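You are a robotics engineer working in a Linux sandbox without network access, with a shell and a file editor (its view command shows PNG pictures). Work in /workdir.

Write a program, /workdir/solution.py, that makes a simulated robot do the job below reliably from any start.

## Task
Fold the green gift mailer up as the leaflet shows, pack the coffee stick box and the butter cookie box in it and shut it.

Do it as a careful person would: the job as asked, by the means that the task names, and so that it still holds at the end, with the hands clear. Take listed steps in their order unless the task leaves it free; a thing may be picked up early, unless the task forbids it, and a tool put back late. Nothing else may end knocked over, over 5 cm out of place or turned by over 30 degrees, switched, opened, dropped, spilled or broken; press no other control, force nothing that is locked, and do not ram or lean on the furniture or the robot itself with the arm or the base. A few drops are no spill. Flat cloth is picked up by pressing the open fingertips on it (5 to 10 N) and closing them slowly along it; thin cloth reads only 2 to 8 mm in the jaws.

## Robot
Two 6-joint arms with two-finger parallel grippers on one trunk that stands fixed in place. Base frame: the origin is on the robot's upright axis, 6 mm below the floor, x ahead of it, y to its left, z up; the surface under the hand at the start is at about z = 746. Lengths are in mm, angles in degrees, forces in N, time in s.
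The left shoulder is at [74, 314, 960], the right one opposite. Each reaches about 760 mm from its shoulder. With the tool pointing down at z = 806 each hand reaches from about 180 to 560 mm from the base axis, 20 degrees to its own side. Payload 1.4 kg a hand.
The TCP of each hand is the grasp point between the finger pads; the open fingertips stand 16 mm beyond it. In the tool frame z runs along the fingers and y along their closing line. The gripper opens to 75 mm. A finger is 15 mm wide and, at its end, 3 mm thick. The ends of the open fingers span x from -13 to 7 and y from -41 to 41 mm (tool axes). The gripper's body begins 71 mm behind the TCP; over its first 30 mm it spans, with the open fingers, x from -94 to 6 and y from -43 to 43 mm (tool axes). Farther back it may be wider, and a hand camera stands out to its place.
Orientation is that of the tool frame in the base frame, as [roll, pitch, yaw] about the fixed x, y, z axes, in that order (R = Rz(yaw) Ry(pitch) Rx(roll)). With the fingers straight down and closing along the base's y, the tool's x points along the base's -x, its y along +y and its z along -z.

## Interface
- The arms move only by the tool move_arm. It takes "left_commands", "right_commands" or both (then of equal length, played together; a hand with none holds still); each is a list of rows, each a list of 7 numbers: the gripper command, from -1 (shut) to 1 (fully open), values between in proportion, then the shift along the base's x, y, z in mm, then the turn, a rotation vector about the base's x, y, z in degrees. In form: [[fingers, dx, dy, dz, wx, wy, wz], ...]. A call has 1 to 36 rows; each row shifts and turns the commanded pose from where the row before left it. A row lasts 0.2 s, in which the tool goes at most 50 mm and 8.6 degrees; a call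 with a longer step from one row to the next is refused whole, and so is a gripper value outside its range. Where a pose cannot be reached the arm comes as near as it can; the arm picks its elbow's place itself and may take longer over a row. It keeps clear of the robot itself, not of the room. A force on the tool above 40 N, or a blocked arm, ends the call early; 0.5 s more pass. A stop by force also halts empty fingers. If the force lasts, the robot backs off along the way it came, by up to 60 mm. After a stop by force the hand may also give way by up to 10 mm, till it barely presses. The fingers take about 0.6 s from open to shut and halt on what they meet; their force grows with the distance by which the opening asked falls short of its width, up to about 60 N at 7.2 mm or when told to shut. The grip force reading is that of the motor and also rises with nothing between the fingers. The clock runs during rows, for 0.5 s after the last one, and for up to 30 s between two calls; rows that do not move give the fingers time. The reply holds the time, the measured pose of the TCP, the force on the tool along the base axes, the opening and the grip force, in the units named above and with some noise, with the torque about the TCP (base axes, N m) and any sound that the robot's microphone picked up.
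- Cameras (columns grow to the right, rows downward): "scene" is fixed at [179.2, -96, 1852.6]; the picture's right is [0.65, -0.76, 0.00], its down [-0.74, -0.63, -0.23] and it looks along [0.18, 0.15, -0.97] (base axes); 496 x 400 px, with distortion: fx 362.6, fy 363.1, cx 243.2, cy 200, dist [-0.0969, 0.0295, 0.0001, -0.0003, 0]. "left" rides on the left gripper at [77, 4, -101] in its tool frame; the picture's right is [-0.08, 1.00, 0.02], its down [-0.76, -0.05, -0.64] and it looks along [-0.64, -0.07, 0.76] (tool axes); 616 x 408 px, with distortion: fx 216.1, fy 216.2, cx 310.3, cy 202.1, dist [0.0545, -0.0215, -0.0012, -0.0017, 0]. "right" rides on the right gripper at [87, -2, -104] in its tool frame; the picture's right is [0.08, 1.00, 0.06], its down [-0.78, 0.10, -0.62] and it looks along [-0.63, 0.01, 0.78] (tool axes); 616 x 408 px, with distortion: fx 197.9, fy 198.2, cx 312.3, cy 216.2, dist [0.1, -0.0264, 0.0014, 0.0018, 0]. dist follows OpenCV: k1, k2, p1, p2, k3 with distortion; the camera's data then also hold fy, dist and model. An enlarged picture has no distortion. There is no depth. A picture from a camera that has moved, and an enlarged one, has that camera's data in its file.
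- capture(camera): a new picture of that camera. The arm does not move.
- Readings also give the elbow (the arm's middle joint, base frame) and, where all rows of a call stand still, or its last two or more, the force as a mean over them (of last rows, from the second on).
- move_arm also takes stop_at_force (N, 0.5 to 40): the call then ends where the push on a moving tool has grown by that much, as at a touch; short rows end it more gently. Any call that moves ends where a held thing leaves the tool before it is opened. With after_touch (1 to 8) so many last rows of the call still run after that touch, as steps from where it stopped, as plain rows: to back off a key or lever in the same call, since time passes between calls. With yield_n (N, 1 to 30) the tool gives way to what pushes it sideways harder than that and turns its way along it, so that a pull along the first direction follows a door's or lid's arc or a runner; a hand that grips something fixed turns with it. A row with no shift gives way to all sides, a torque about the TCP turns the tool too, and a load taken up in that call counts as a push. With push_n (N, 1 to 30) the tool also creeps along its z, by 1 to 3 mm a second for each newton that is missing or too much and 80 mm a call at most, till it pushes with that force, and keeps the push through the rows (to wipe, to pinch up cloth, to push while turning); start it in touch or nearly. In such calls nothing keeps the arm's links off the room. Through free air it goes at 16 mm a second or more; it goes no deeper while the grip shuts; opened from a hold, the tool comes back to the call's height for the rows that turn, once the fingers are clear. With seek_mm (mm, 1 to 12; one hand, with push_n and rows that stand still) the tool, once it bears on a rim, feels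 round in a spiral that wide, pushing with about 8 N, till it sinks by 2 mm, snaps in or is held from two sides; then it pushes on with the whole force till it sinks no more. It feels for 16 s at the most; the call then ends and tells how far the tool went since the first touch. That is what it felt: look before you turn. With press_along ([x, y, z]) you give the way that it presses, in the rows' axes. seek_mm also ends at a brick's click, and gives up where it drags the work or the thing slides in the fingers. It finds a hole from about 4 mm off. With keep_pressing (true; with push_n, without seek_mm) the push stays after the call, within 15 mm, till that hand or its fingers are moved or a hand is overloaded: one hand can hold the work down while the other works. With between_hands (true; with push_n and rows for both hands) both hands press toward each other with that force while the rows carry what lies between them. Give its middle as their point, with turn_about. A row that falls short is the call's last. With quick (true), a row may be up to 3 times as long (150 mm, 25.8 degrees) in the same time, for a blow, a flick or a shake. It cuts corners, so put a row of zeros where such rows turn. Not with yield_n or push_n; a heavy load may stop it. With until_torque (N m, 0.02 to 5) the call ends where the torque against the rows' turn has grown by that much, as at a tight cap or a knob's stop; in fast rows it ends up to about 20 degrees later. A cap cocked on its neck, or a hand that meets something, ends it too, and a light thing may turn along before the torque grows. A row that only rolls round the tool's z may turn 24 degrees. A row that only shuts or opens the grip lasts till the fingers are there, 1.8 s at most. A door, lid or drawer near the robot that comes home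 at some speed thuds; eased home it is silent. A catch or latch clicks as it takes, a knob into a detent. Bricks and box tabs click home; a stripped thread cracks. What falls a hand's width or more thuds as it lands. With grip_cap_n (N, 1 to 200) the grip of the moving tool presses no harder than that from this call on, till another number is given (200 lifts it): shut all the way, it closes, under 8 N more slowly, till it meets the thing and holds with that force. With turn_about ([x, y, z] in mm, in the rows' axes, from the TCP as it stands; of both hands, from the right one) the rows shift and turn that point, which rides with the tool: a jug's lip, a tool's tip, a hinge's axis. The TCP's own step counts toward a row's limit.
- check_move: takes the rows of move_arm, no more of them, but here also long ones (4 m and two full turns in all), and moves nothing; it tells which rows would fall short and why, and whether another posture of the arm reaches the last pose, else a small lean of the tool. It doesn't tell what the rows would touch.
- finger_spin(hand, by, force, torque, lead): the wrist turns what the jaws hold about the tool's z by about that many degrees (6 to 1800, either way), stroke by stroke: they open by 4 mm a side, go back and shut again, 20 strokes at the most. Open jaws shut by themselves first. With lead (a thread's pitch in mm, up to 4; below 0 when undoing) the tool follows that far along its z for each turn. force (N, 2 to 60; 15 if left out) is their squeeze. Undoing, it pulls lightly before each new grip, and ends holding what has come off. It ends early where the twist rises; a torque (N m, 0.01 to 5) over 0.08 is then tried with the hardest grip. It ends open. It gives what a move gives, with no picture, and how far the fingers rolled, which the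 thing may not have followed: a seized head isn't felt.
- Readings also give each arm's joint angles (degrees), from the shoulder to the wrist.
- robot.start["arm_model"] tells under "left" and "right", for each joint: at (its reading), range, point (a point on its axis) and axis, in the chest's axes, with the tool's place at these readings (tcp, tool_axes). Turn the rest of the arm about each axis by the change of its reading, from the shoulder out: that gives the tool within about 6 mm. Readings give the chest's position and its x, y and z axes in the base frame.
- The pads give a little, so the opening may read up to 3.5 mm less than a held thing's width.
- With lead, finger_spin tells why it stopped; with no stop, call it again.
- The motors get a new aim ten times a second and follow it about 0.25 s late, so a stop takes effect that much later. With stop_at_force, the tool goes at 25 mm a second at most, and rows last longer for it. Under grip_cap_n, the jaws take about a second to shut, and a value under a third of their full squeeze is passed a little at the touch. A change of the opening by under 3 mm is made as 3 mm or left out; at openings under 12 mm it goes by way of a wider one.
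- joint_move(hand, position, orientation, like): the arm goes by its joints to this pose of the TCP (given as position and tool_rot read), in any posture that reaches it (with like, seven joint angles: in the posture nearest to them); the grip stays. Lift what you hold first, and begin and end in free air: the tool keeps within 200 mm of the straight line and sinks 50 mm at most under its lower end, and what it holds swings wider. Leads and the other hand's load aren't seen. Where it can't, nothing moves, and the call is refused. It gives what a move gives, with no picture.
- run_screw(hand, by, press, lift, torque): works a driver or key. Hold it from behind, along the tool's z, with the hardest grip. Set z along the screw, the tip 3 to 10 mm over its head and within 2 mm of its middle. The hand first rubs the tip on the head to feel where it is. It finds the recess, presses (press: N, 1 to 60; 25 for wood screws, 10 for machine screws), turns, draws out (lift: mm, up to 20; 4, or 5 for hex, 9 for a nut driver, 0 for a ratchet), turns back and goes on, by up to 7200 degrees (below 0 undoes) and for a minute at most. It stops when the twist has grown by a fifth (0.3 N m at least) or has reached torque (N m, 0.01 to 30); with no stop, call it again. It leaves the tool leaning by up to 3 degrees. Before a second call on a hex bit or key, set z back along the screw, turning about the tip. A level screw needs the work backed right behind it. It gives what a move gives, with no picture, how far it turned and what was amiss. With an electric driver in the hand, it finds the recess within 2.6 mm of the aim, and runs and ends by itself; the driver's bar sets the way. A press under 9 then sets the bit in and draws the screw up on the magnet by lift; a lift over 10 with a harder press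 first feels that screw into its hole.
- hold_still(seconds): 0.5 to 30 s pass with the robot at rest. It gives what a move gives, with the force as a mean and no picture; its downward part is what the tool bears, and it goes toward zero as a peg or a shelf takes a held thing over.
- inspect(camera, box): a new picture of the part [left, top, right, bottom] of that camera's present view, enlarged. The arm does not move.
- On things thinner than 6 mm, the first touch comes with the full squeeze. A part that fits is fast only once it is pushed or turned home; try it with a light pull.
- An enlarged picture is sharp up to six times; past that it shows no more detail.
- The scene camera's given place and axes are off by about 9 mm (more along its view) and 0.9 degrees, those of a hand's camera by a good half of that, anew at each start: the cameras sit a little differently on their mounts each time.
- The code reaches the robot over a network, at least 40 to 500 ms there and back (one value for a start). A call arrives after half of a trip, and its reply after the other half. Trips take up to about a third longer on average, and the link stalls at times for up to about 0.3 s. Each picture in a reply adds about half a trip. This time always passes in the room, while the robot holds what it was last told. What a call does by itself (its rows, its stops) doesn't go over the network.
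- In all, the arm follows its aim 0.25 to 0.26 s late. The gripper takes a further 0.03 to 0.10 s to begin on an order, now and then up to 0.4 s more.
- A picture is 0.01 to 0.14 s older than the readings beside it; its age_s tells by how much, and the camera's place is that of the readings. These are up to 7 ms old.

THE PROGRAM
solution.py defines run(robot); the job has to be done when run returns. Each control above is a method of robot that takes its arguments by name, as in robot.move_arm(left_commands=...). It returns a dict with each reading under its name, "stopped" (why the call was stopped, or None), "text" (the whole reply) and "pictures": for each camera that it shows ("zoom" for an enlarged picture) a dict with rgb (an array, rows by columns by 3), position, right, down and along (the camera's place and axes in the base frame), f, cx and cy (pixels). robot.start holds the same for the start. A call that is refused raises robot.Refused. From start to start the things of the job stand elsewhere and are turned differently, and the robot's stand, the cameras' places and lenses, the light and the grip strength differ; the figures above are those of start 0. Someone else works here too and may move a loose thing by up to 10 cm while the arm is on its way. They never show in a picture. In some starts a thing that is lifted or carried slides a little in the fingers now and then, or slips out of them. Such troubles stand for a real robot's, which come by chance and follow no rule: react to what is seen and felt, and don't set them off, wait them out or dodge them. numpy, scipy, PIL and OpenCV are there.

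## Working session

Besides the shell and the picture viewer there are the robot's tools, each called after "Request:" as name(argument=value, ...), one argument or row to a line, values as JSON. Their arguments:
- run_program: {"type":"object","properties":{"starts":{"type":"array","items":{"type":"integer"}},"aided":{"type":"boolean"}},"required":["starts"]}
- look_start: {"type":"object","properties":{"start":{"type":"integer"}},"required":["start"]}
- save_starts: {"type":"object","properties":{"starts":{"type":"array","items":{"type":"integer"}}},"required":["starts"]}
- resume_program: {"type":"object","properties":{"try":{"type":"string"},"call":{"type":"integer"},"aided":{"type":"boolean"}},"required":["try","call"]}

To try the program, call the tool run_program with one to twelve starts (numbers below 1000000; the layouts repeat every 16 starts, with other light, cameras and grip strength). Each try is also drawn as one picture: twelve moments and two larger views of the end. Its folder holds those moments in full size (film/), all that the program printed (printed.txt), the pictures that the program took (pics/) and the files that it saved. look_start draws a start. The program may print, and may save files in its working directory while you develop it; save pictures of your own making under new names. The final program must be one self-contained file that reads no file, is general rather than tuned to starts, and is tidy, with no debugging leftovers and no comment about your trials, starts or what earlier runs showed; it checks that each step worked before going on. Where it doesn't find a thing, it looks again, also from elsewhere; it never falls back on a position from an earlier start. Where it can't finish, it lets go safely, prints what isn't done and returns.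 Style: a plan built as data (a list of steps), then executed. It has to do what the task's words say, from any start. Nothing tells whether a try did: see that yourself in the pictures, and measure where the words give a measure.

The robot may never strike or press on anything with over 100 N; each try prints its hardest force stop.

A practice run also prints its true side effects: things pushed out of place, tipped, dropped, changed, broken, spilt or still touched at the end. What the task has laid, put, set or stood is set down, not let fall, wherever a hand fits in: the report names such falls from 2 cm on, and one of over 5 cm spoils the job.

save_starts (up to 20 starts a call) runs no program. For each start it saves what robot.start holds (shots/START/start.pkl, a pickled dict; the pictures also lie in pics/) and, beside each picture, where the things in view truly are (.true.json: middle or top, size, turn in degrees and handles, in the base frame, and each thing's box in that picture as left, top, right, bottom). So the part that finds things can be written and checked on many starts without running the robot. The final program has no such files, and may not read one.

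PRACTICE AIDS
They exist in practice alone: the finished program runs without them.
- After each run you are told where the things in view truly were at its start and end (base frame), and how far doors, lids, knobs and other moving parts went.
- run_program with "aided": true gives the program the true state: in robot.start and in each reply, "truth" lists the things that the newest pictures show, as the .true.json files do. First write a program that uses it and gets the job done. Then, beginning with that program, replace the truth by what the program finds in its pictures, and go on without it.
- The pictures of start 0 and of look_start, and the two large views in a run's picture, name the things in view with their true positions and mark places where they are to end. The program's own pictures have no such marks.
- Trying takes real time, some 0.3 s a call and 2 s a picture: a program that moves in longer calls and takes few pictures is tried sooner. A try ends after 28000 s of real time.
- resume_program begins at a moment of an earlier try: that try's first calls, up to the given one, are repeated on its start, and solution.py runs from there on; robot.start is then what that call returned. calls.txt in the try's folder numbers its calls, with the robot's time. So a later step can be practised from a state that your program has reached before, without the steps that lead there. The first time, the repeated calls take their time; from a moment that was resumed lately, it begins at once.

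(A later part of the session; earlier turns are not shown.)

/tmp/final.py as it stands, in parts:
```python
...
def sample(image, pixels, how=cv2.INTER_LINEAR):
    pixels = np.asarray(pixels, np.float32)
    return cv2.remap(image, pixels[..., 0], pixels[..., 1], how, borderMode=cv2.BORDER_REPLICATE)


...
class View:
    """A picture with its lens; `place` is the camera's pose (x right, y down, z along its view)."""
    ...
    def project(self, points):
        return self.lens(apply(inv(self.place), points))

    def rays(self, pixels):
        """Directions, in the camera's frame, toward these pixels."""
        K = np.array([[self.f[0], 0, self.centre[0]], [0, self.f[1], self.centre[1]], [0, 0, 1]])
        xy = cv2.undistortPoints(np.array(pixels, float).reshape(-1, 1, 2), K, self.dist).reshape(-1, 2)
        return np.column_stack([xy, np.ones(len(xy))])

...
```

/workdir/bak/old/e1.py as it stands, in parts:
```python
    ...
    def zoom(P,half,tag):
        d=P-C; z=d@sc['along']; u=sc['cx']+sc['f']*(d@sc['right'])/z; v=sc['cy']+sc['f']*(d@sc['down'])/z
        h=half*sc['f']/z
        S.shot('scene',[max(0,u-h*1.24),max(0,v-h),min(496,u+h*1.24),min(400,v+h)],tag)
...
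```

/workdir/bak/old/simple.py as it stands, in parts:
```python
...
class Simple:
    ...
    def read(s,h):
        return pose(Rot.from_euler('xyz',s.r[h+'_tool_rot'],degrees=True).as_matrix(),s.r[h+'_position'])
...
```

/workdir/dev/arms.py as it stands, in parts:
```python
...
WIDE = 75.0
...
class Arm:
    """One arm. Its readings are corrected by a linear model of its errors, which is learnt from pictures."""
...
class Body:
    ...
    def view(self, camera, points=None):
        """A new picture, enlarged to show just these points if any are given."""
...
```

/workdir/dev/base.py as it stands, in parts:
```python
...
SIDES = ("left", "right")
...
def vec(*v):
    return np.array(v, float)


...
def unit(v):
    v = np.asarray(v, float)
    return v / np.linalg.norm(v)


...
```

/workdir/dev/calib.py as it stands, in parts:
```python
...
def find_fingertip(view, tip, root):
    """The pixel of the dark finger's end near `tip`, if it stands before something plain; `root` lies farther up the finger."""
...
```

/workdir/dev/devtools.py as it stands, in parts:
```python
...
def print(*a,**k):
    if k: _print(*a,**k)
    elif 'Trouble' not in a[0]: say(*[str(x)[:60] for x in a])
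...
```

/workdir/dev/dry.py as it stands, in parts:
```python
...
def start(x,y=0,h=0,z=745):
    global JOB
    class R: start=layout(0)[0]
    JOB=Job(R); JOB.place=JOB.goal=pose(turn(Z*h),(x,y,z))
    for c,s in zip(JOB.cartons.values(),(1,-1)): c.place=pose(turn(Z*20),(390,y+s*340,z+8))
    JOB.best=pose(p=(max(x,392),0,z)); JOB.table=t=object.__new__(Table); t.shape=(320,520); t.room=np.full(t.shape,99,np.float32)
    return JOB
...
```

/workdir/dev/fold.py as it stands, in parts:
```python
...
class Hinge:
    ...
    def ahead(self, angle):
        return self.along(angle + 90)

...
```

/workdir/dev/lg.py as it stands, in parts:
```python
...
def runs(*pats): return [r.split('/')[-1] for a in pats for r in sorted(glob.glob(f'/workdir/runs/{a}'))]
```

View /workdir/runs/067_start210/film.png

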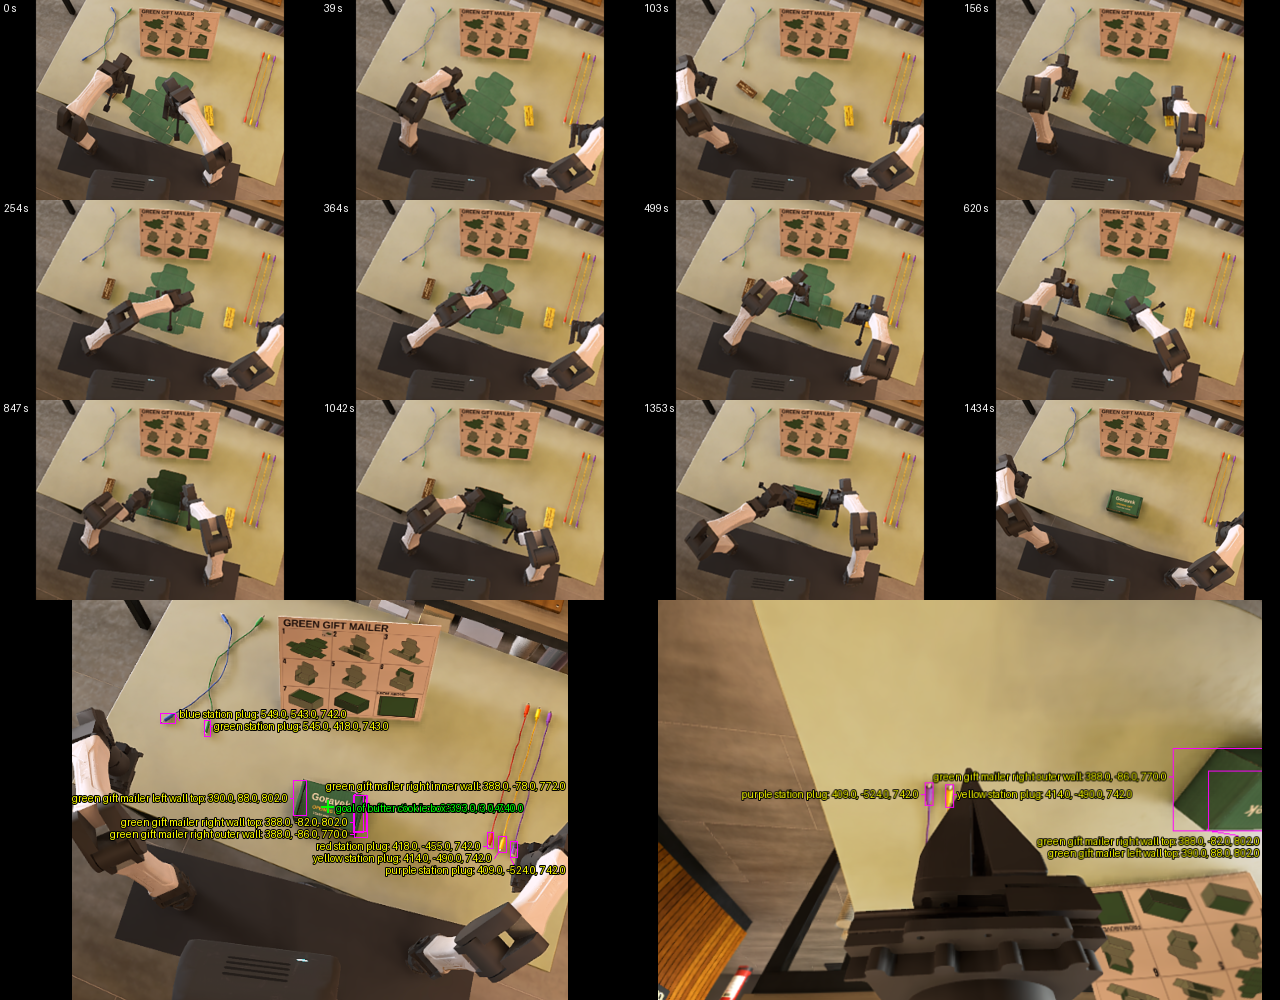

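```bash
cd /workdir && grep -n "click" -B32 -A8 dev/fold.py | sed -n 1,140p; grep -n "def fold_side" -A48 dev/plan.py
```

```text
308-
309-        The other hand rocks the mailer to let the fingers under the flap. The lean keeps the hand off the lid's wing."""
310-        s = sign(side)
311-        outer = Hinge((-18, s * 88, 0), s * Y, Z)
312-
313-        def step(wall, curl, tilt, gap, overlap=17):
314-            whole = wall + curl
315-            crease = outer.point(wall, 63.2, 0) + 6.9 * outer.along(wall + curl / 2)
316-            point = crease + 60 * outer.along(whole) - 2.5 * outer.ahead(whole) - overlap * outer.along(max(whole, 79.5 - tilt))
317-            R = attitude(-X, np.interp(whole, (60, 148), (24, lean)), s * Y, tilt)
318-            force = np.interp(whole, (0, 100, 124, 138, 185, 240), (0, 1.2, 1.6, 2.2, 2.0, 4))
319-            return vec(*point[:2], max(point[2], 2)), R, gap, finger(R, -s * Y, gap), outer.ahead(min(whole, 180)), force
320-
321-        holder, on = other(side), (20, -s * 50)
322-        level = self.pinching(holder, self.angles)
323-        rest = vec(self.angles[f"{side} outer"], self.angles[f"{side} top"] + self.angles[f"{side} inner"])
324-        raised = vec(88, 36) + vec(-8, 32) * np.clip((rest[1] - 8) / 40, 0, 1)
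325-        if 2 * rest[0] + rest[1] < 22:
326-            rocked = about(apply(self.place, (0, -s * 89.5, -HALF)), self.place[:3, 0], s * 6.5) @ level.T
327-            self.move(holder, [level, Station(rocked)], 10)
328-            rest = vec(7, 8)
329-        path = [step(wall, curl, 40, np.interp(wall + curl, (57, 99), (0, 74)), np.interp(wall + curl, (15, 62), (17, 22)))
330-                for wall, curl in (rest + (raised - rest) * k for k in (0, *np.linspace(0.1, 1, 8)))]
331-        path += [(*step(*row), -s * 1.5 * Y) for row in (
332-            (*(raised + (90, 62)) / 2, 40, 62, 21), (90, 62, 40, 48, 21), (90, 72, 38, 46, 21), (90, 82, 32, 46, 20),
333-            (90, 93, 25, 46, 19), (90, 105, 16, 45, 18), (90, 120, 9, 42, 17), (90, 135, 6, 38, 16), (90, 150, 5, 32, 15))]
334-        point, R, gap, tip = path[0][:4]
335-        self.reach(side, self.at(point + 25 * outer.along(max(rest.sum() - 90, 0)), R, gap, tip=tip), 90)
336-        more = self.follow(side, path[:1])
337-        peek(self, 'rocked', side)  # dev
338-        self.holding[holder] = self.pinching(holder, self.angles, 12, on)
339-        self.move(holder, [level, self.holding[holder]], 10)
340:        self.body.clicks = 0
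341-        self.follow(side, path[1:], 12, more)
342-        peek(self, 'curled', side)  # dev
343-
344-    def seat(self, side):
345:        """Squeezes the double wall, eases the grip and slides down it till both its tabs have clicked into their slots.
346-
347-        Unless the other hand holds the back wall up, it makes room for the wrist."""
348-        s, arm = sign(side), self.body.arms[side]
349-
350-        def pinch(gap, squeeze, press, tilt=0):
351-            R = attitude(-X, 23, s * Y, tilt)
352-            station = self.at((-12, s * 90.6, 18), R, gap, -press * Z, finger(R, s * Y, 20 if tilt else 10))
353-            self.move(side, [station] * 2, 6, squeeze=squeeze)
354-            say('  seat', 20 if tilt else 10, tilt, round(gap) or squeeze, press, arm.opening, self.tip(side))
355-
356-        for tilt in (5, 8, 10):
357-            if arm.opening > 13:
358-                pinch(0, 60, 2, tilt)
359-        if other(side) in self.pinched and not self.holds_back(other(side)):
360-            self.let_go(other(side), gap=30, rise=60)
361-        for row in ((0, 60, 2), (0, 60, 2), (0, 15, 8), (0, 15, 16), (0, 11, 18), (0, 11, 0), (12.5, 60, 0)) * 3:
362-            pinch(*row)
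363-            if not 6 < arm.opening < 17:
364-                raise Trouble(f"the {side} side wall did not roll over")
365:            if self.body.clicks >= 2:
366-                break
367-        pinch(0, 60, 4)
368-        self.pinched[side] = ("floor", inv(self.place) @ arm.aim)
369-
370-    def hold_wall(self, side):
371-        """Holds a locked side wall, and the tray by it, right where it stands."""
372-        R = attitude(-X, 23)
373-        grip = pose(R, vec(-12, sign(side) * 84.6, 24) - R @ CORNER)
272:    def fold_side(self, side):
273-        """Raises a side wall, rolls it over the ears and locks it, while the other hand holds the mailer."""
274-        holder, (outer, top, inner) = other(side), (f"{side} {name}" for name in ("outer", "top", "inner"))
275-        if not self.rolled(side):
276-            if self.rolled(holder):
277-                self.hold_wall(holder)
278-            else:
279-                self.raise_back(holder)
280-            self.unsure = {"back": (30, 96), outer: (0, 54), top: (0, 60), inner: (0, 72)}
281-            if self.angles[outer] < 15:
282-                self.square_ear(side)
283-            self.curl(side, 25 if self.rolled(holder) else 33)
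284-            self.seat(side)
285-        elif self.body.clicks < 2:
286-            self.hold_wall(side)
287-            self.seat(side)
288-        self.angles.update({f"{side} {name}": angle for name, angle in DOUBLE_WALL.items()}, front=90.0, back=90.0)
289-        if self.body.clicks < 2:
290-            self.unsure = {outer: (33, 96), top: (36, 84), inner: (57, 105)}
291-            raise Trouble(f"the tabs of the {side} side wall did not click")
292-        if holder in self.pinched:
293-            self.let_go(holder, gap=30, rise=60)
294-        self.unsure = {"lid": (-9, 15)}
295-        return self.look()
296-
297-    def bed(self, carton):
298-        """The pose of a box in the middle of the tray, on top of what is there."""
299-        level = HALF + sum(c.size[2] for c in self.cartons.values() if c.packed)
300-        return self.place @ pose(turn(Z * 90), (9, 0, level + carton.size[2] / 2))
301-
302-    def tilted(self, place):
303-        """The pose in which a box is held over its place in the tray, so that the wrist keeps off the lid."""
304-        return nudged(place, np.r_[5 * Z, -14 * self.place[:3, 1]])
305-
306-    def above(self, carton, out, gap=None):
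307-        """The station in which a box's hand clears the tray's walls, so far out to its own side."""
308-        shift = self.place[:3, :3] @ (-16, sign(carton.side) * out, 88 - apply(carton.inside, CORNER)[2])
309-        return Station(pose(p=shift) @ self.place @ carton.inside, gap)
310-
311-    def pack(self, name):
312-        """Lays a box into the tray and sees to it that it leaves room for the lid's wings."""
313-        carton = self.cartons[name]
314-        carton.packed = False
315-        self.place_tray(3)
316-        if self.find_carton(carton) and not self.in_tray(carton):
317-            grip, held = self.choose_grip(carton, [[self.tilted(self.bed(carton) @ pose(turn(Z * yaw))) for yaw in (0, 180)]])
318-            if grip is None:
319-                self.draw_near(carton)
320-                return False
```

```bash
cd /workdir && python3 - <<'E'
import cv2,glob,numpy as np
fs=['runs/067_start215/pics/000_left.png','runs/067_start215/pics/000_right.png','runs/067_start215/pics/000_scene.png']+sorted(glob.glob('runs/067_start215/pics/*zoom.png'))[:9]
ims=[]
for f in fs:
    im=cv2.imread(f); print(f,im.shape)
    s=400/im.shape[1]; im=cv2.resize(im,None,fx=s,fy=s); c=np.zeros((330,400,3),np.uint8); c[:min(330,im.shape[0])]=im[:330]; ims.append(c)
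cv2.imwrite('pics/m.png',np.vstack([np.hstack(ims[i:i+3]) for i in range(0,12,3)]))
E
```

```text
runs/067_start215/pics/000_left.png (408, 616, 3)
runs/067_start215/pics/000_right.png (408, 616, 3)
runs/067_start215/pics/000_scene.png (400, 496, 3)
runs/067_start215/pics/003_zoom.png (411, 616, 3)
runs/067_start215/pics/007_zoom.png (411, 616, 3)
runs/067_start215/pics/010_zoom.png (411, 616, 3)
runs/067_start215/pics/014_zoom.png (411, 616, 3)
runs/067_start215/pics/017_zoom.png (411, 616, 3)
runs/067_start215/pics/021_zoom.png (411, 616, 3)
runs/067_start215/pics/024_zoom.png (411, 616, 3)
runs/067_start215/pics/028_zoom.png (411, 616, 3)
runs/067_start215/pics/031_zoom.png (411, 616, 3)
```

View /workdir/pics/m.png

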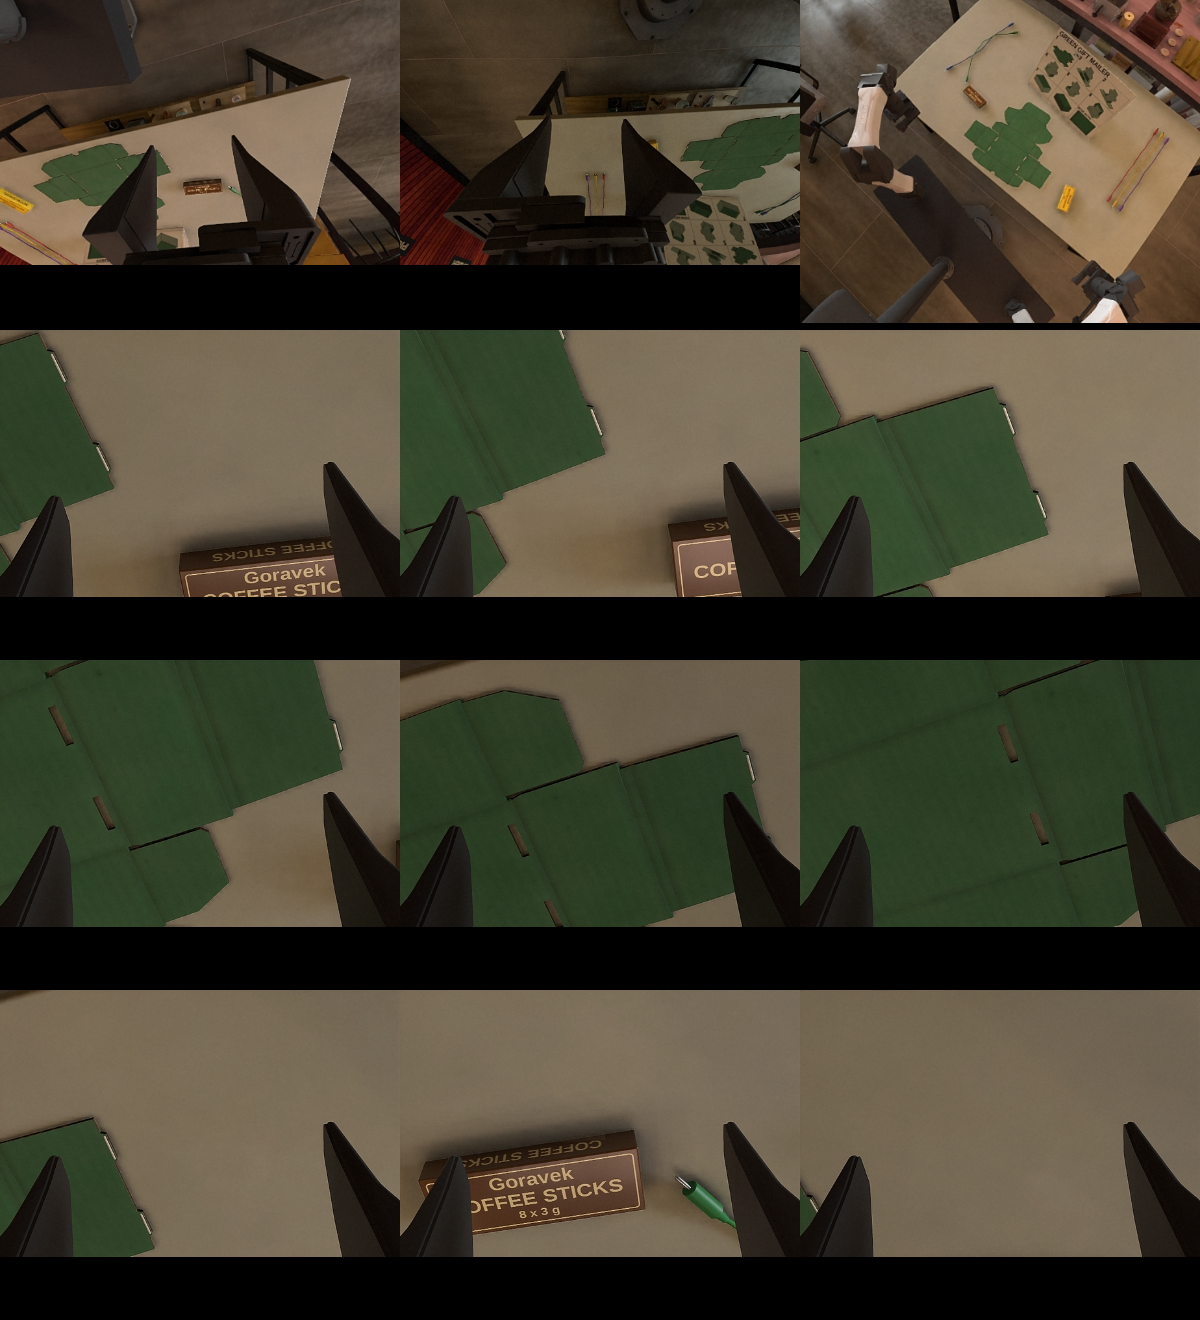

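```bash
cd /workdir && cat runs/067_start215/pics/031_zoom.json; echo; cat runs/067_start215/pics/000_left.json; echo; sed -n 1,140p dev/arms.py; grep -n "def learn_eye" -A6 dev/plan.py; cat dev/lg.py
```

```text
{"position": [280.1, 556.6, 1023.4], "right": [0.1265, 0.9919, -0.0127], "down": [0.8946, -0.1084, 0.4337], "along": [0.4288, -0.0662, -0.901], "f": 843.6, "cx": 302.7, "cy": 204.8, "age_s": 0.047}
{"position": [102.8, 535.9, 1108.3], "right": [0.1287, 0.9913, 0.0283], "down": [0.8208, -0.1224, 0.5579], "along": [0.5566, -0.0485, -0.8294], "f": 249.2, "cx": 298.5, "cy": 208.4, "fy": 249.5, "dist": [0.091, -0.0428, -0.0011, -0.0008, 0], "model": "radial", "age_s": 0.016}


# ---------------------------------------------------------------- the arms

TIP = vec(0, 0, 16)
WIDE = 75.0
EASY = vec(0, 30, 100, 45, 90, 0)
CAMERA_PIECES = [block((-15, 85), (-7, 7), (-126, -110)), block((66, 104), (-17, 17), (-124, -86))]
SHOULDER_BEAM = block((-50, 160), (-400, 400), (780, 850))


class Trouble(Exception):
    """A step did not work."""


def carried(R, offset):
    """Turns a twist in the axes R, about a point `offset` short of the tool, into the tool's own twist."""
    A = np.zeros((6, 6))
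    A[:3, :3] = A[3:, 3:] = R
    A[:3, 3:] = np.radians(np.cross(R.T, offset)).T
    return A


def between(a, b, share):
    """The pose part way from a to b, with the fingertips on a straight line."""
    R = turn(turn_of(b[:3, :3] @ a[:3, :3].T) * share) @ a[:3, :3]
    return pose(R, (1 - share) * apply(a, TIP) + share * apply(b, TIP) - R @ TIP)


def rows_needed(a, b, speed, spin=7.0):
    far = max(np.linalg.norm(b[:3, 3] - a[:3, 3]), np.linalg.norm(apply(b, TIP) - apply(a, TIP)))
    return max(1, math.ceil(far / speed - 1e-6), math.ceil(np.linalg.norm(twist_between(a, b)[3:]) / spin - 1e-6))


class Station:
    """Where a hand is to be: its pose, its opening (None keeps it) and the force with which a point of it pushes."""

    def __init__(self, T, gap=None, force=(0, 0, 0), point=TIP):
        self.T, self.gap = T, gap
        self.push = np.r_[force, cross(T[:3, :3] @ np.asarray(point, float), force)]

    def toward(self, goal, share):
        gap = self.gap if goal.gap is None else self.gap + (goal.gap - self.gap) * share
        station = Station(between(self.T, goal.T, share), gap)
        station.push = self.push + (goal.push - self.push) * share
        return station

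    def path_to(self, goal, count):
        return [self.toward(goal, k / count) for k in range(1, count + 1)]

    def raised(self, level):
        return Station(pose(p=Z * max(0, level - apply(self.T, TIP)[2])) @ self.T, self.gap)

    def rows_to(self, goal, speed):
        """The rows that it takes to the goal. The soft joints need some 6 mm of command for each newton."""
        return max(rows_needed(self.T, goal.T, speed), math.ceil(abs(self.toward(goal, 1).gap - self.gap) / 25),
                   math.ceil(np.linalg.norm((goal.push - self.push)[:3] * vec(6, 6, 2.5)) / max(speed, 16) - 1e-6))


class Arm:
    """One arm. Its readings are corrected by a linear model of its errors, which is learnt from pictures."""
    SPREAD = np.r_[[2.0] * 6, [1.5] * 3, [0.7] * 3, [18.0] * 3, [1.5] * 3, 0.15, 0.15, 0.6, 1.2, [0.8] * 6]
    STIFFNESS = vec(80, 80, 80, 10, 10, 10) * 1000

    def __init__(self, start, side):
        self.side, self.chain = side, Chain(start, side)
        self.errors, self.sights = np.zeros(len(self.SPREAD)), []
        self.update(start)
        self.eye = inv(self.reading) @ View(start["pictures"][side]).place
        self.sent, self.station, self.trim = self.reading, Station(self.reading, WIDE), np.zeros(6)

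    @property
    def aim(self):
        return self.station.T

    def update(self, reply):
        def get(name):
            return reply[f"{self.side}_{name}"]

        self.reading = pose(Rot.from_euler("xyz", get("tool_rot"), degrees=True).as_matrix(), get("position"))
        self.q = np.array(get("joint angles"))[Chain.USED]
        self.opening = get("opening")

    def terms(self, q):
        """How the tool's pose changes with each error: joint zeros, hand, mount, sag and joint scales."""
        T, J = self.chain.jacobian(q)
        _, points, directions = self.chain.forward(q)
        weights = [((points[1] + points[2]) / 2, 12, 1), ((points[2] + points[3]) / 2, 9, 2), (points[3], 4, 2),
                   (apply(T, (-44, 0, -170)), 7, 4), (apply(T, (-40, 0, -90)), 7, 5)]
        load = [sum(directions[j] @ cross(p - points[j], -Z) * w for p, w, last in weights if last >= j) / 1000
                for j in range(6)]
        return np.hstack([J, carried(T[:3, :3], np.zeros(3)), carried(np.eye(3), T[:3, 3] - vec(400, 0, 750)),
                          (J * load)[:, 1:5], J * (q - EASY) / 100])

    def learn(self):
        """Works the errors out from the sights: where the camera was, how surely, and what the arm read. Gives their misfits."""
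        equations = []
        for seen, certainty, q, reading in self.sights:
            tool = seen @ inv(self.eye)
            A = carried(np.eye(3), tool[:3, 3] - seen[:3, 3])
            doubt = 0.15 * A @ np.linalg.inv(certainty + 1e-4 * np.eye(6)) @ A.T + np.diag([0.16] * 3 + [0.01] * 3)
            equations.append((self.terms(q), np.linalg.inv(doubt), twist_between(reading, tool)))
        self.errors = np.linalg.solve(np.diag(self.SPREAD ** -2) + sum(A.T @ W @ A for A, W, _ in equations),
                                      sum(A.T @ W @ off for A, W, off in equations))
        return [math.sqrt((off - A @ self.errors) @ W @ (off - A @ self.errors)) for A, W, off in equations]

    @property
    def tool(self):
        return nudged(self.reading, self.terms(self.q) @ self.errors)

    def order_for(self, station, q):
        """The pose to command so that the tool stands and pushes as the station says, and its joint angles."""
        q, _ = self.chain.solve(station.T, q)
        q, miss = self.chain.solve(nudged(station.T, -self.terms(q) @ self.errors), q)
        if miss > 50:
            raise Trouble(f"the {self.side} hand cannot follow its way")
        _, J = self.chain.jacobian(q)
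        torque = np.degrees(J[:3]).T @ station.push[:3] + J[3:].T @ station.push[3:]
        for share in (1, 0.9, 0.8, 0.7):
            bent = q + self.trim + share * np.degrees(torque / self.STIFFNESS)
            order = self.chain.forward(np.clip(bent, self.chain.low, self.chain.high))[0]
            if clears_robot(order, 4):
                break
        return order, q

    def rows(self, path):
        """The rows of a call that goes through these stations."""
        rows, sent, q = [], self.sent, self.q
        for station in path:
            order, q = self.order_for(station, q)
            step = twist_between(sent, order)
            step /= max(1, np.linalg.norm(step[:3]) / 49, np.linalg.norm(step[3:]) / 8.4)
            sent = nudged(sent, step)
            rows.append([float(np.clip(2 * station.gap / WIDE - 1, -1, 1)), *step.tolist()])
        return rows

    def advance(self, rows, station, short):
        """Notes that these rows were played, the last one short by so much."""
        steps = np.array(rows)[:, 1:]
        steps[-1] *= max(0, 1 - short / max(np.linalg.norm(steps[-1, :3]), 1))
39:    def learn_eye(self, side):
40-        return place_eye(self.body, side)
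41-
42-    def learn_arm(self, side, count):
43-        """Calibrates an arm on the blank, which must lie still meanwhile."""
44-        place = self.place
45-        agreed = calibrate(self.body, side, place, count)
# helpers for run logs
exec(open('/workdir/dev/off.py').read())
_say=say; exec(open('/workdir/dev/devtools.py').read()); say=print=_print
def log(r): return pickle.load(open(f'/workdir/runs/{r}/log.pkl','rb'))
def views(e):
    vs=[unpackview(d) for d in e['views']]
    return [v.find_card(e['place'][:3,3]) for v in vs]
def bright(im): return np.ascontiguousarray((255*(im/255)**0.7).astype('uint8'))
def sheet(ims,n,w=400,out='/workdir/pics/m.png',labels=None,h=None):
    h=h or int(w*0.68); T=[]
    for k,im in enumerate(ims):
        s=min(w/im.shape[1],h/im.shape[0]); t=np.zeros((h,w,3),'uint8'); r=cv2.resize(im,None,fx=s,fy=s,interpolation=cv2.INTER_AREA if s<1 else cv2.INTER_CUBIC)[:h,:w]; t[:r.shape[0],:r.shape[1]]=r
        if labels: cv2.putText(t,str(labels[k]),(4,14),0,0.5,(0,255,255),1)
        T.append(t)
    T+=[T[0]*0]*(-len(T)%n)
    cv2.imwrite(out,np.vstack([np.hstack(T[i:i+n]) for i in range(0,len(T),n)])[...,::-1])
def truebox(e,name):
    t=e['truth'].get(name); return t and e['corr']@pose(turn(Z*t['yaw']),t['centre'])
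import glob
def ck(r,step):
    for f in sorted(glob.glob(f'/workdir/runs/{r}/ck_*.pkl'),key=lambda f:int(f.split('_')[-1][:-4])):
        d=pickle.loads(zlib.decompress(open(f,'rb').read()))
        if step in d['step']: return unplain(d['job'])
def runs(*pats): return [r.split('/')[-1] for a in pats for r in sorted(glob.glob(f'/workdir/runs/{a}'))]
```

```bash
cd /workdir && grep -n "def view" -A42 dev/arms.py; cat dev/off.py; ls runs | sed 's/_start.*//' | uniq -c | tail -22; ls runs/065_start100 | head -50 | tr '\n' ' '; grep -h EYE runs/06[5]*/printed.txt runs/06[5]*/out.txt 2>/dev/null | cut -c1-150
```

```text
281:    def view(self, camera, points=None):
282-        """A new picture, enlarged to show just these points if any are given."""
283-        whole, own = self.cameras[camera], self.arms.get(camera)
284-        if own:
285-            whole.place = own.tool @ own.eye
286-        if points is None:
287-            view = View(self.robot.capture(camera=camera)["pictures"][camera])
288-        else:
289-            pixels = whole.project(points)
290-            low = np.clip(pixels.min(0) - 28, 0, whole.size - 56)
291-            box = [*low.tolist(), *np.clip(pixels.max(0) + 28, low + 56, whole.size).tolist()]
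292-            view = View(self.robot.inspect(camera=camera, box=[round(v) for v in box])["pictures"]["zoom"])
293-        view.place = whole.place
294-        view.block([apply(own.tool, piece) for piece in hand_pieces(own.opening)] if own else [SHOULDER_BEAM], 5)
295-        for arm in self.arms.values():
296-            if arm is not own:
297-                view.block(arm.pieces(arm.tool), 5)
298-        return view
299-
300-
301-def clears_robot(T, margin):
302-    """Whether the hand keeps off the robot's front with the tool at this pose."""
303-    points = apply(T, np.vstack(hand_pieces(WIDE) + CAMERA_PIECES))
304-    return np.maximum(points[:, 0] - 170, points[:, 2] - 860).min() > margin
305-
306-
307-def other(side):
308-    return SIDES[side == "left"]
309-
310-
311-def sign(side):
312-    return 1 if side == "left" else -1
313-
314-
315-def tip_at(point, z=-Z, x=-X, tip=TIP):
316-    """The tool's pose with its fingers along z, its camera toward x and the given point of the hand at `point`."""
317-    R = axes(z, x)
318-    return pose(R, np.asarray(point, float) - R @ np.asarray(tip, float))
import sys,json,pickle
exec(''.join(open(f'/workdir/dev/{m}.py').read() for m in open('/workdir/dev/ORDER').read().split()))
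np.set_printoptions(precision=1,suppress=True,linewidth=200)
say=print
def layout(n):
    st=pickle.load(open(f'/workdir/shots/{n}/start.pkl','rb')); T={}
    for c in ('scene','left','right'):
        d=json.load(open(f'/workdir/shots/{n}/pics/000_{c}.true.json'))
        for t in (d if isinstance(d,list) else d.get('things',d)): T[t['name'].replace('green gift mailer','').strip()]=t
    m=T.get('')
    return st,(pose(turn(Z*(m['yaw']+90)),m['centre']) if m else None),T
      1 044
      1 045
      4 048
      8 049
     11 050
      1 051
     11 052
     11 053
      1 054
      1 055
      1 056
     12 057
     12 058
      1 059
      1 060
      1 061
      1 062
      1 063
      1 064
     12 065
      1 066
     12 067
calls.txt ck_1.pkl ck_115.pkl ck_116.pkl ck_142.pkl ck_158.pkl ck_195.pkl ck_23.pkl ck_232.pkl ck_248.pkl ck_265.pkl ck_283.pkl ck_301.pkl ck_319.pkl ck_362.pkl ck_382.pkl ck_407.pkl ck_42.pkl ck_428.pkl ck_452.pkl ck_46.pkl ck_487.pkl ck_524.pkl ck_525.pkl ck_530.pkl ck_636.pkl ck_65.pkl ck_691.pkl ck_703.pkl ck_736.pkl ck_774.pkl ck_775.pkl ck_805.pkl ck_84.pkl ck_842.pkl ck_860.pkl ck_904.pkl ck_95.pkl film film.png log.pkl out.txt pics printed.txt solution.py [22] EYE left [-2.7  4.6  0.1] 0.36 (330, 470) 75.0 [(6, 0.0), (3, 0.1)]
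[41] EYE right [ 6.9 -6.8 -1.1] 0.11 (400, 260) 75.0 [(6, 0.0), (3, 0.0)]
[25] EYE left [-3.7 -5.4  0.7] 0.2 (420, 550) 75.2 [(6, 0.3), (3, 0.0)]
[35] EYE right [-3.3 -2.5  2.9] 0.03 (370, 400) 75.2 [(3, 0.0), (3, 0.0)]
[25] EYE left [ 5.3 -1.2  2.8] 0.31 (420, 550) 75.0 [(6, 0.0), (3, 15.5)]
[41] EYE right [ 9.7 -2.2 -2. ] 0.07 (350, 320) 75.0 [(5, 0.0), (3, 0.0)]
[28] EYE left [-0.9  0.3 -2.1] 0.04 (350, 550) 75.0 [(6, 0.0), (3, 0.0)]
[38] EYE right [-0.7 -5.5  0.1] 0.16 (370, 400) 75.0 [(3, 0.0), (3, 0.0)]
[13] EYE left [ 7.1 -2.5 -6.6] 0.04 (420, 340) 75.0 [(3, 0.0), (4, 0.0)]
[35] EYE right [ 1.4 -4.  -6. ] 0.29 (330, 470) 75.0 [(3, 0.1), (7, 0.0)]
[10] EYE left [ 4.7  2.2 -6. ] 0.02 (370, 400) 75.0 [(3, 0.0), (3, 0.0)]
[20] EYE right [-2.3  4.8  6.6] 0.18 (370, 400) 75.0 [(3, 0.0), (3, 4.5)]
[10] EYE left [ 1.7  0.2 -4.9] 0.04 (370, 400) 75.0 [(3, 0.0), (3, 0.0)]
[23] EYE right [ 1.8 -0.3 -5.6] 0.07 (420, 340) 75.0 [(4, 0.0), (3, 0.0)]
[10] EYE left [-7.5 -7.3  7.8] 0.13 (370, 400) 74.9 [(3, 0.0), (3, 0.0)]
[20] EYE right [-1.5 -2.2  5.1] 0.15 (370, 400) 74.9 [(3, 0.1), (3, 0.1)]
[13] EYE left [-2.3 -0.2  0.8] 0.08 (420, 340) 75.0 [(4, 0.0), (3, 0.1)]
[26] EYE right [ 5.5 -0.4  4.4] 0.26 (420, 340) 75.0 [(3, 0.1), (4, 0.0)]
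[16] EYE left [ 3.4 -2.1 -0.5] 0.36 (350, 320) 74.9 [(4, 0.0), (3, 0.1)]
[26] EYE right [ 2.6  4.5 -0.8] 0.23 (370, 400) 74.9 [(3, 0.0), (3, 0.0)]
[28] EYE left [ 0.8 -1.5  3. ] 0.03 (350, 550) 74.9 [(7, 0.0), (3, 0.0)]
[41] EYE right [-1.2 -9.6  3.2] 0.1 (420, 340) 74.9 [(3, 11.9), (4, 0.0)]
[10] EYE left [-7.4  1.1 13. ] 0.34 (370, 400) 75.1 [(3, 0.0), (3, 0.1)]
[23] EYE right [2.3 2.7 4.1] 0.01 (420, 340) 75.1 [(4, 0.0), (3, 3.9)]
```

Request:
save_starts(
  starts=[208,209,210,211,212,213,214,215,216,217,218,219],
)

```text
shots/208: start.pkl, pics/000_scene.true.json, pics/000_right.true.json, pics/000_left.true.json
shots/209: start.pkl, pics/000_scene.true.json, pics/000_right.true.json, pics/000_left.true.json
shots/210: start.pkl, pics/000_scene.true.json, pics/000_right.true.json, pics/000_left.true.json
shots/211: start.pkl, pics/000_scene.true.json, pics/000_right.true.json, pics/000_left.true.json
shots/212: start.pkl, pics/000_scene.true.json, pics/000_right.true.json, pics/000_left.true.json
shots/213: start.pkl, pics/000_scene.true.json, pics/000_right.true.json, pics/000_left.true.json
shots/214: start.pkl, pics/000_scene.true.json, pics/000_right.true.json, pics/000_left.true.json
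shots/215: start.pkl, pics/000_scene.true.json, pics/000_right.true.json, pics/000_left.true.json
shots/216: start.pkl, pics/000_scene.true.json, pics/000_right.true.json, pics/000_left.true.json
shots/217: start.pkl, pics/000_scene.true.json, pics/000_right.true.json, pics/000_left.true.json
shots/218: start.pkl, pics/000_scene.true.json, pics/000_right.true.json, pics/000_left.true.json
shots/219: start.pkl, pics/000_scene.true.json, pics/000_right.true.json, pics/000_left.true.json
```

```bash
cd /workdir && cat > /tmp/eye.py <<'E'
exec(open('/workdir/dev/lg.py').read())
import os
def eyes(r):
    n=int(r.split('start')[1])
    if os.path.exists(f'/workdir/shots/{n}/start.pkl'):
        st=pickle.load(open(f'/workdir/shots/{n}/start.pkl','rb'))
        return {s:Arm(st,s).eye for s in SIDES}
def zooms(r):
    out={'left':[],'right':[]}
    for l in open(f'/workdir/runs/{r}/calls.txt'):
        w=l.split()
        if w[3]=='capture': break
        if w[3]=='inspect':
            pass
    fs=sorted(glob.glob(f'/workdir/runs/{r}/pics/*.png'),key=lambda f:int(f.split('/')[-1].split('_')[0]))[3:]
    for f in fs:
        if 'zoom' not in f: break
        d=json.load(open(f[:-3]+'json')); d['rgb']=cv2.imread(f)[...,::-1]
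        if d['position'][2]>1100: break
        out['left' if d['position'][1]>0 else 'right'].append(d)
    return out
tips=np.array([(5.6, s * (WIDE / 2 + 1.1), 15.6) for s in (1, -1)])
if __name__=='__main__':
  for r in runs(*sys.argv[1:]):
    E=eyes(r)
    if not E: print(r,'no shot'); continue
    for side,ds in zooms(r).items():
        print(r,side,len(ds))
        rows=[[],[]]
        for d in ds[:9]:
            v=View(d); v.place=E[side]
            for k,(tip,root) in enumerate(zip(v.project(tips),v.project(tips-22*Z))):
                length=np.linalg.norm(tip-root); ahead=(tip-root)/length; across=vec(-ahead[1],ahead[0])
                a,b=length*np.mgrid[-1.2:0.9:0.01,-1.2:1.2:0.01]
                light=sample(v.smooth,tip+a[...,None]*ahead+b[...,None]*across)[...,1]
                p=find_fingertip(v,tip,root)
                rows[k].append('%d/%d%s'%(*np.percentile(light,(4,60)),'' if p is None else '(%d,%d)'%tuple(p-tip)))
        for k in (0,1): print('   ',' '.join(rows[k]))
E
python3 /tmp/eye.py '067*'; ls shots | tr '\n' ' '
```

```text
067_start208 left 4
    17/163(1,-34) 21/176(1,-34) 14/157(1,-34) 25/149
    20/118 23/123(-12,-34) 17/81(-14,-35) 23/94(-14,-35)
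067_start208 right 7
    41/148(-9,54) 43/161 44/153 43/169 41/153 39/148(-9,54) 39/146(-9,54)
    72/165(0,50) 75/171(0,50) 75/172(0,50) 77/176(0,50) 69/168(0,50) 56/143 66/155(0,50)
067_start209 left 4
    30/162(10,4) 30/158(10,4) 24/136(10,3) 24/150(10,4)
    29/164(12,4) 25/165(12,4) 20/141 23/88(11,4)
067_start209 right 3
    24/142(0,-34) 25/142(0,-34) 25/149(0,-34)
    24/149(0,-35) 26/156(0,-35) 26/166(0,-35)
067_start210 left 3
    27/152(20,-2) 27/154(20,-2) 25/156(20,-2)
    32/157(-24,-2) 32/158(-24,-2) 32/157(-25,-1)
067_start210 right 5
    34/142(2,-18) 39/154(2,-18) 34/118(2,-18) 33/146(2,-18) 29/142(2,-17)
    35/142 40/148(0,-17) 34/131 36/155(0,-17) 33/155(0,-17)
067_start211 left 9
    32/126(6,37) 36/114 27/101 33/102 28/79 30/114 30/121(6,37) 36/101(6,36) 35/125(6,37)
    35/113(23,36) 33/70 30/70 33/69 30/69 34/71 32/63 36/95 29/100
067_start211 right 3
    23/118(10,20) 26/123(10,20) 21/117(10,20)
    21/125(-5,16) 24/134(-5,16) 21/127(-5,16)
067_start212 left 7
    22/125(-20,24) 24/132(-20,24) 20/127(-20,24) 23/122(-20,24) 23/134(-20,24) 28/93 18/126(-20,24)
    30/123 33/76 28/125(84,40) 33/97 50/128(-23,26) 44/117 53/126(-23,26)
067_start212 right 6
    25/107(-19,8) 27/114(-19,8) 22/101(-19,8) 25/115(-19,8) 21/109(-19,8) 22/110(-19,8)
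    27/105 28/113 23/103 28/119(-2,8) 25/115(-2,8) 22/114(-2,8)
067_start213 left 8
    50/166(24,32) 49/184(24,32) 41/177(24,32) 50/182 40/118(24,32) 37/171(24,32) 48/184(-6,26) 50/176
    46/146 46/183(15,33) 39/169(15,33) 46/97 34/86 40/90 38/89 45/176(15,33)
067_start213 right 3
    27/189(16,12) 28/184(16,12) 23/180(16,12)
    27/201(20,12) 27/197(20,12) 25/192(20,12)
067_start214 left 6
    26/157(19,-11) 26/151(19,-11) 22/139(19,-11) 26/153(19,-11) 23/140 28/112
    25/159(13,-12) 27/145 23/89 28/154(14,-13) 26/80 26/87(12,-13)
067_start214 right 6
    36/145(28,-6) 39/153(28,-6) 38/155(28,-6) 38/162(28,-6) 35/153(28,-6) 39/160(28,-6)
    37/151 39/151 38/158 39/165(31,-6) 35/167(31,-6) 36/171(31,-6)
067_start215 left 27
    15/112(-21,23) 18/115(-21,23) 18/123(-21,23) 14/104(-21,23) 8/87(-21,22) 12/60 10/109(-21,23) 18/108(-21,23) 11/102(-20,23)
    29/67 25/72 26/77 27/67 18/59 23/63 20/68 21/91(104,-10) 26/102(-6,23)
067_start215 right 0
    
    
067_start216 left 7
    21/123(8,17) 21/115 19/118 26/84 21/118(8,17) 26/78 18/127(8,17)
    22/105 21/70 20/113(28,14) 24/82 19/75 22/86(27,15) 20/131(27,15)
067_start216 right 3
    28/134(-13,1) 27/131(-13,1) 27/134(-13,1)
    28/145(12,0) 28/141(12,0) 27/147(12,0)
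067_start217 left 3
    27/125(74,-43) 29/123(16,26) 28/128(16,26)
    22/133(10,28) 23/133(10,28) 23/134(10,28)
067_start217 right 8
    36/124(-13,32) 33/113 34/115 35/70 32/67 30/68 34/118(-13,32) 29/114(-13,32)
    33/134(13,37) 32/132(13,37) 33/140(13,37) 35/148(13,37) 32/140(13,37) 32/139 31/134(13,37) 28/115
067_start218 left 3
    25/166(36,1) 36/197(36,1) 30/186(36,1)
    25/168(16,2) 33/194(16,2) 28/182(16,2)
067_start218 right 4
    36/164(-6,27) 38/170(-6,27) 32/153(-6,27) 40/182(-6,27)
    41/165 45/181(-84,-21) 41/164(-2,35) 49/195(-2,35)
067_start219 left 6
    21/140(5,10) 22/139(5,10) 18/123 22/83 17/98 22/125(5,10)
    30/113(1,11) 31/132(1,11) 28/125(1,11) 28/78 26/79 29/83
067_start219 right 6
    17/123(0,14) 14/115(0,14) 16/131(0,14) 17/126(0,14) 14/121 14/124(0,14)
    13/129 20/120(23,17) 16/72 23/131(23,17) 19/66 24/136(23,17)
0 1 10 11 12 13 14 15 16 17 18 19 2 20 208 209 21 210 211 212 213 214 215 216 217 218 219 22 23 24 25 26 27 28 29 3 30 31 32 33 34 35 36 37 38 39 4 40 41 42 43 44 45 46 47 5 6 7 8 9 
```

```bash
cd /workdir && for r in 052 053 057 058 065; do ls -d runs/${r}_* | sed 's/.*start//' | sort -n | tr '\n' ' '; echo; done; grep -n "def ck\|def unplain\|def plain" -A14 dev/devtools.py | head -60
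```

```text
49 52 53 56 58 61 62 63 67 73 76 
52 53 56 58 61 64 66 70 71 75 81 
83 84 85 86 87 88 89 91 92 94 95 96 
82 85 89 90 91 92 93 94 95 97 99 103 
98 100 101 102 104 105 106 107 108 109 110 112 
74:def plain(o):
75-    if isinstance(o,dict): return {k:plain(v) for k,v in o.items()}
76-    if isinstance(o,(list,tuple)): return type(o)(plain(v) for v in o)
77-    if isinstance(o,Spy): return None
78-    if callable(o) and hasattr(o,'__name__'): return {'__f':o.__name__}
79-    if isinstance(o,View): return {'__c':'View',**{k:v for k,v in o.__dict__.items() if k not in('rgb','smooth','card','votes')}}
80-    if isinstance(o,Table): return {'__c':'Table','shape':o.shape,'free':(o.room>0).astype(np.uint8)}
81-    if type(o).__name__ in globals() and hasattr(o,'__dict__'): return {'__c':type(o).__name__,**plain(o.__dict__)}
82-    return o
83:def unplain(o):
84-    if isinstance(o,(list,tuple)): return type(o)(unplain(v) for v in o)
85-    if isinstance(o,dict):
86-        if '__f' in o: return globals()[o['__f']]
87-        d={k:unplain(v) for k,v in o.items() if k!='__c'}
88-        if '__c' in o:
89-            x=object.__new__(globals()[o['__c']]); x.__dict__.update(d)
90-            if o['__c']=='Table': x.room=x.distances(x.free)
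91-            return x
92-        return d
93-    return o
94-def keep(job,step):
95-    k=PLAN.index(step); DEV['try']=DEV['try']+1 if DEV['step']==k else 1; DEV['step']=k
96-    job.body.wait(0.5); r=job.body.reply
97-    open(f"ck_{DEV['n']}.pkl",'wb').write(zlib.compress(pickle.dumps(dict(job=plain(job),step=step.name,n=DEV['n'],key=(r['time'],*r['left_position'],*r['right_position'])))))
```

```bash
cd /workdir && cat > /tmp/eye2.py <<'E'
exec(open('/tmp/eye.py').read().split("if __name__")[0])
data=[]
for r in runs('052*','053*','057*','058*','065*','067*'):
    try:
        E=eyes(r) if r.startswith('067') else {s:ck(r,'left fingertips').body.arms[s].eye for s in SIDES}
    except Exception as e: print(r,e); continue
    for side,ds in zooms(r).items():
        if ds: data.append((r,side,E[side],ds[:9]))
pickle.dump(data,open('/tmp/eyedata.pkl','wb')); print(len(data),sum(len(d[3]) for d in data))
E
python3 /tmp/eye2.py | tail -5
```

```text
139 729
```

```bash
cd /workdir && cat > /tmp/eye3.py <<'E'
exec(open('/tmp/eye.py').read().split("if __name__")[0])
data=pickle.load(open('/tmp/eyedata.pkl','rb'))
def ff(view, tip, root, rule):
    length = np.linalg.norm(tip - root)
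    ahead = (tip - root) / length
    across = vec(-ahead[1], ahead[0])
    a, b = length * np.mgrid[-1.2:0.9:0.01, -1.2:1.2:0.01]
    light = sample(view.smooth, tip + a[..., None] * ahead + b[..., None] * across)[..., 1]
    darkest, ground = np.percentile(light, (4, 60))
    count, labels, stats, _ = cv2.connectedComponentsWithStats((light < (darkest + ground) / 2).astype(np.uint8))
    if count < 2 or not rule(darkest,ground): return None
    finger = labels == 1 + stats[1:, cv2.CC_STAT_AREA].argmax()
    end = a[finger].max()
    if end > 0.7 * length or not finger[0].any() or np.ptp(b[finger & (a > end - 0.25 * length)]) > 0.6 * length: return None
    return tip + end * ahead + b[finger & (a > end - 0.1 * length)].mean() * across
old=lambda d,g:g>=d+60; new=lambda d,g:g>=d+30
from collections import Counter
C=Counter(); errs=[]
for r,side,E,ds in data:
    vs=[View(d) for d in ds]
    for v in vs: v.place=E
    for k in (0,1):
        ray=lambda v,p: None if p is None else 140*unit(v.rays(p)[0])
        det={n:[ray(v,ff(v,v.project(tips)[k],v.project(tips-22*Z)[k],rule)) for v in vs] for n,rule in(('old',old),('new',new))}
        comp=[]; c=copy.copy(vs[0])
        for v in vs:
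            if v.smooth.shape==c.smooth.shape and abs(v.centre-c.centre).max()<0.3: c.smooth=np.maximum(c.smooth,v.smooth)
            else: C['shape']+=1
            comp.append(ray(c,ff(c,c.project(tips)[k],c.project(tips-22*Z)[k],new)))
        det['comp']=comp
        al=[p for n in det for p in det[n] if p is not None]
        true=max(al,key=lambda p:sum(np.linalg.norm(p-q)<0.4 for q in al))
        s={}
        for n in det:
            s[n]=''.join('.' if p is None else 'o' if np.linalg.norm(p-true)<0.4 else '~' if np.linalg.norm(p-true)<1 else 'X' for p in det[n])
            for ch in s[n]: C[n,ch]+=1
        if 'X' in ''.join(s.values()) or '~' in ''.join(s.values()) or s['old'].count('o')<3: print(r,side,k,s)
print(sorted(C.items(),key=str))
E
python3 /tmp/eye3.py
```

```text
052_start52 left 1 {'old': '..X.o.o', 'new': '..X.ooo', 'comp': '...oooo'}
052_start56 left 1 {'old': '......ooo', 'new': 'o~~o~oooo', 'comp': 'ooooooooo'}
052_start76 left 1 {'old': '.......oo', 'new': 'ooXoooooo', 'comp': 'oooXXXooo'}
053_start52 left 1 {'old': '..X.o.o', 'new': '..X.ooo', 'comp': '...oooo'}
053_start64 left 1 {'old': '.oX...o', 'new': '.oXoooo', 'comp': '.oooooo'}
053_start70 left 1 {'old': '...X...oo', 'new': '...Xoo.oo', 'comp': '.oooooooo'}
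057_start83 left 1 {'old': 'o........', 'new': 'ooXoooo..', 'comp': 'ooooooooo'}
057_start86 left 1 {'old': 'o..o.~', 'new': 'o..o~~', 'comp': 'oooooo'}
057_start88 left 1 {'old': 'X.....oo', 'new': 'XoooXooo', 'comp': 'Xooooooo'}
057_start89 left 0 {'old': 'Xoo', 'new': 'Xoo', 'comp': 'Xoo'}
057_start92 left 0 {'old': 'ooo....X.', 'new': 'oooo.o.X.', 'comp': 'ooooooooo'}
057_start92 left 1 {'old': '.......oo', 'new': 'ooooooooo', 'comp': 'ooooooooo'}
057_start94 left 0 {'old': 'oooXo.oo', 'new': 'oooXo.oo', 'comp': 'oooooooo'}
057_start96 left 0 {'old': 'ooo.oXooo', 'new': 'ooo.oXooo', 'comp': 'ooooooooo'}
057_start96 left 1 {'old': '......ooo', 'new': '..~o~oooo', 'comp': '.XXXXXooo'}
058_start89 left 0 {'old': 'Xoo', 'new': 'Xoo', 'comp': 'Xoo'}
058_start92 left 0 {'old': 'ooo....Xo', 'new': 'oooo.o.Xo', 'comp': 'ooooooooo'}
058_start92 left 1 {'old': '.......oo', 'new': 'ooooooooo', 'comp': 'ooooooooo'}
058_start94 left 0 {'old': 'oooXo.oo', 'new': 'oooXo.oo', 'comp': 'oooooooo'}
058_start99 left 1 {'old': 'oo.......', 'new': 'ooooooo..', 'comp': 'ooooooooo'}
065_start100 left 1 {'old': '...oo.o', 'new': '.~.oo.o', 'comp': '..ooooo'}
065_start101 left 0 {'old': 'ooo~oo..', 'new': 'ooo~oo..', 'comp': 'oooooooo'}
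065_start102 left 1 {'old': 'o..X...o', 'new': 'o..X~~.o', 'comp': 'oooooooo'}
065_start106 right 1 {'old': 'Xoo', 'new': 'Xoo', 'comp': 'Xoo'}
065_start112 right 0 {'old': 'oX.o', 'new': 'oX.o', 'comp': 'oooo'}
065_start98 right 1 {'old': 'oX.o', 'new': 'oX.o', 'comp': 'oooo'}
067_start208 left 1 {'old': '.ooo', 'new': '.ooo', 'comp': '.~~o'}
067_start211 left 1 {'old': 'o........', 'new': 'ooooooo..', 'comp': 'ooooooooo'}
067_start212 left 1 {'old': '..X.o.o', 'new': '..X.o.o', 'comp': '..ooooo'}
067_start213 left 0 {'old': 'ooo.ooX.', 'new': 'ooo.ooX.', 'comp': 'oooooooo'}
067_start214 left 1 {'old': 'o..o.o', 'new': 'o..o~o', 'comp': 'oooooo'}
067_start215 left 1 {'old': '.......Xo', 'new': 'o.oooooXo', 'comp': 'ooooooooo'}
067_start217 left 0 {'old': 'Xoo', 'new': 'Xoo', 'comp': 'Xoo'}
067_start218 right 1 {'old': '.Xoo', 'new': '.Xoo', 'comp': '.ooo'}
[(('comp', '.'), 72), (('comp', 'X'), 13), (('comp', 'o'), 1371), (('comp', '~'), 2), (('new', '.'), 255), (('new', 'X'), 24), (('new', 'o'), 1167), (('new', '~'), 12), (('old', '.'), 422), (('old', 'X'), 21), (('old', 'o'), 1013), (('old', '~'), 2)]
```

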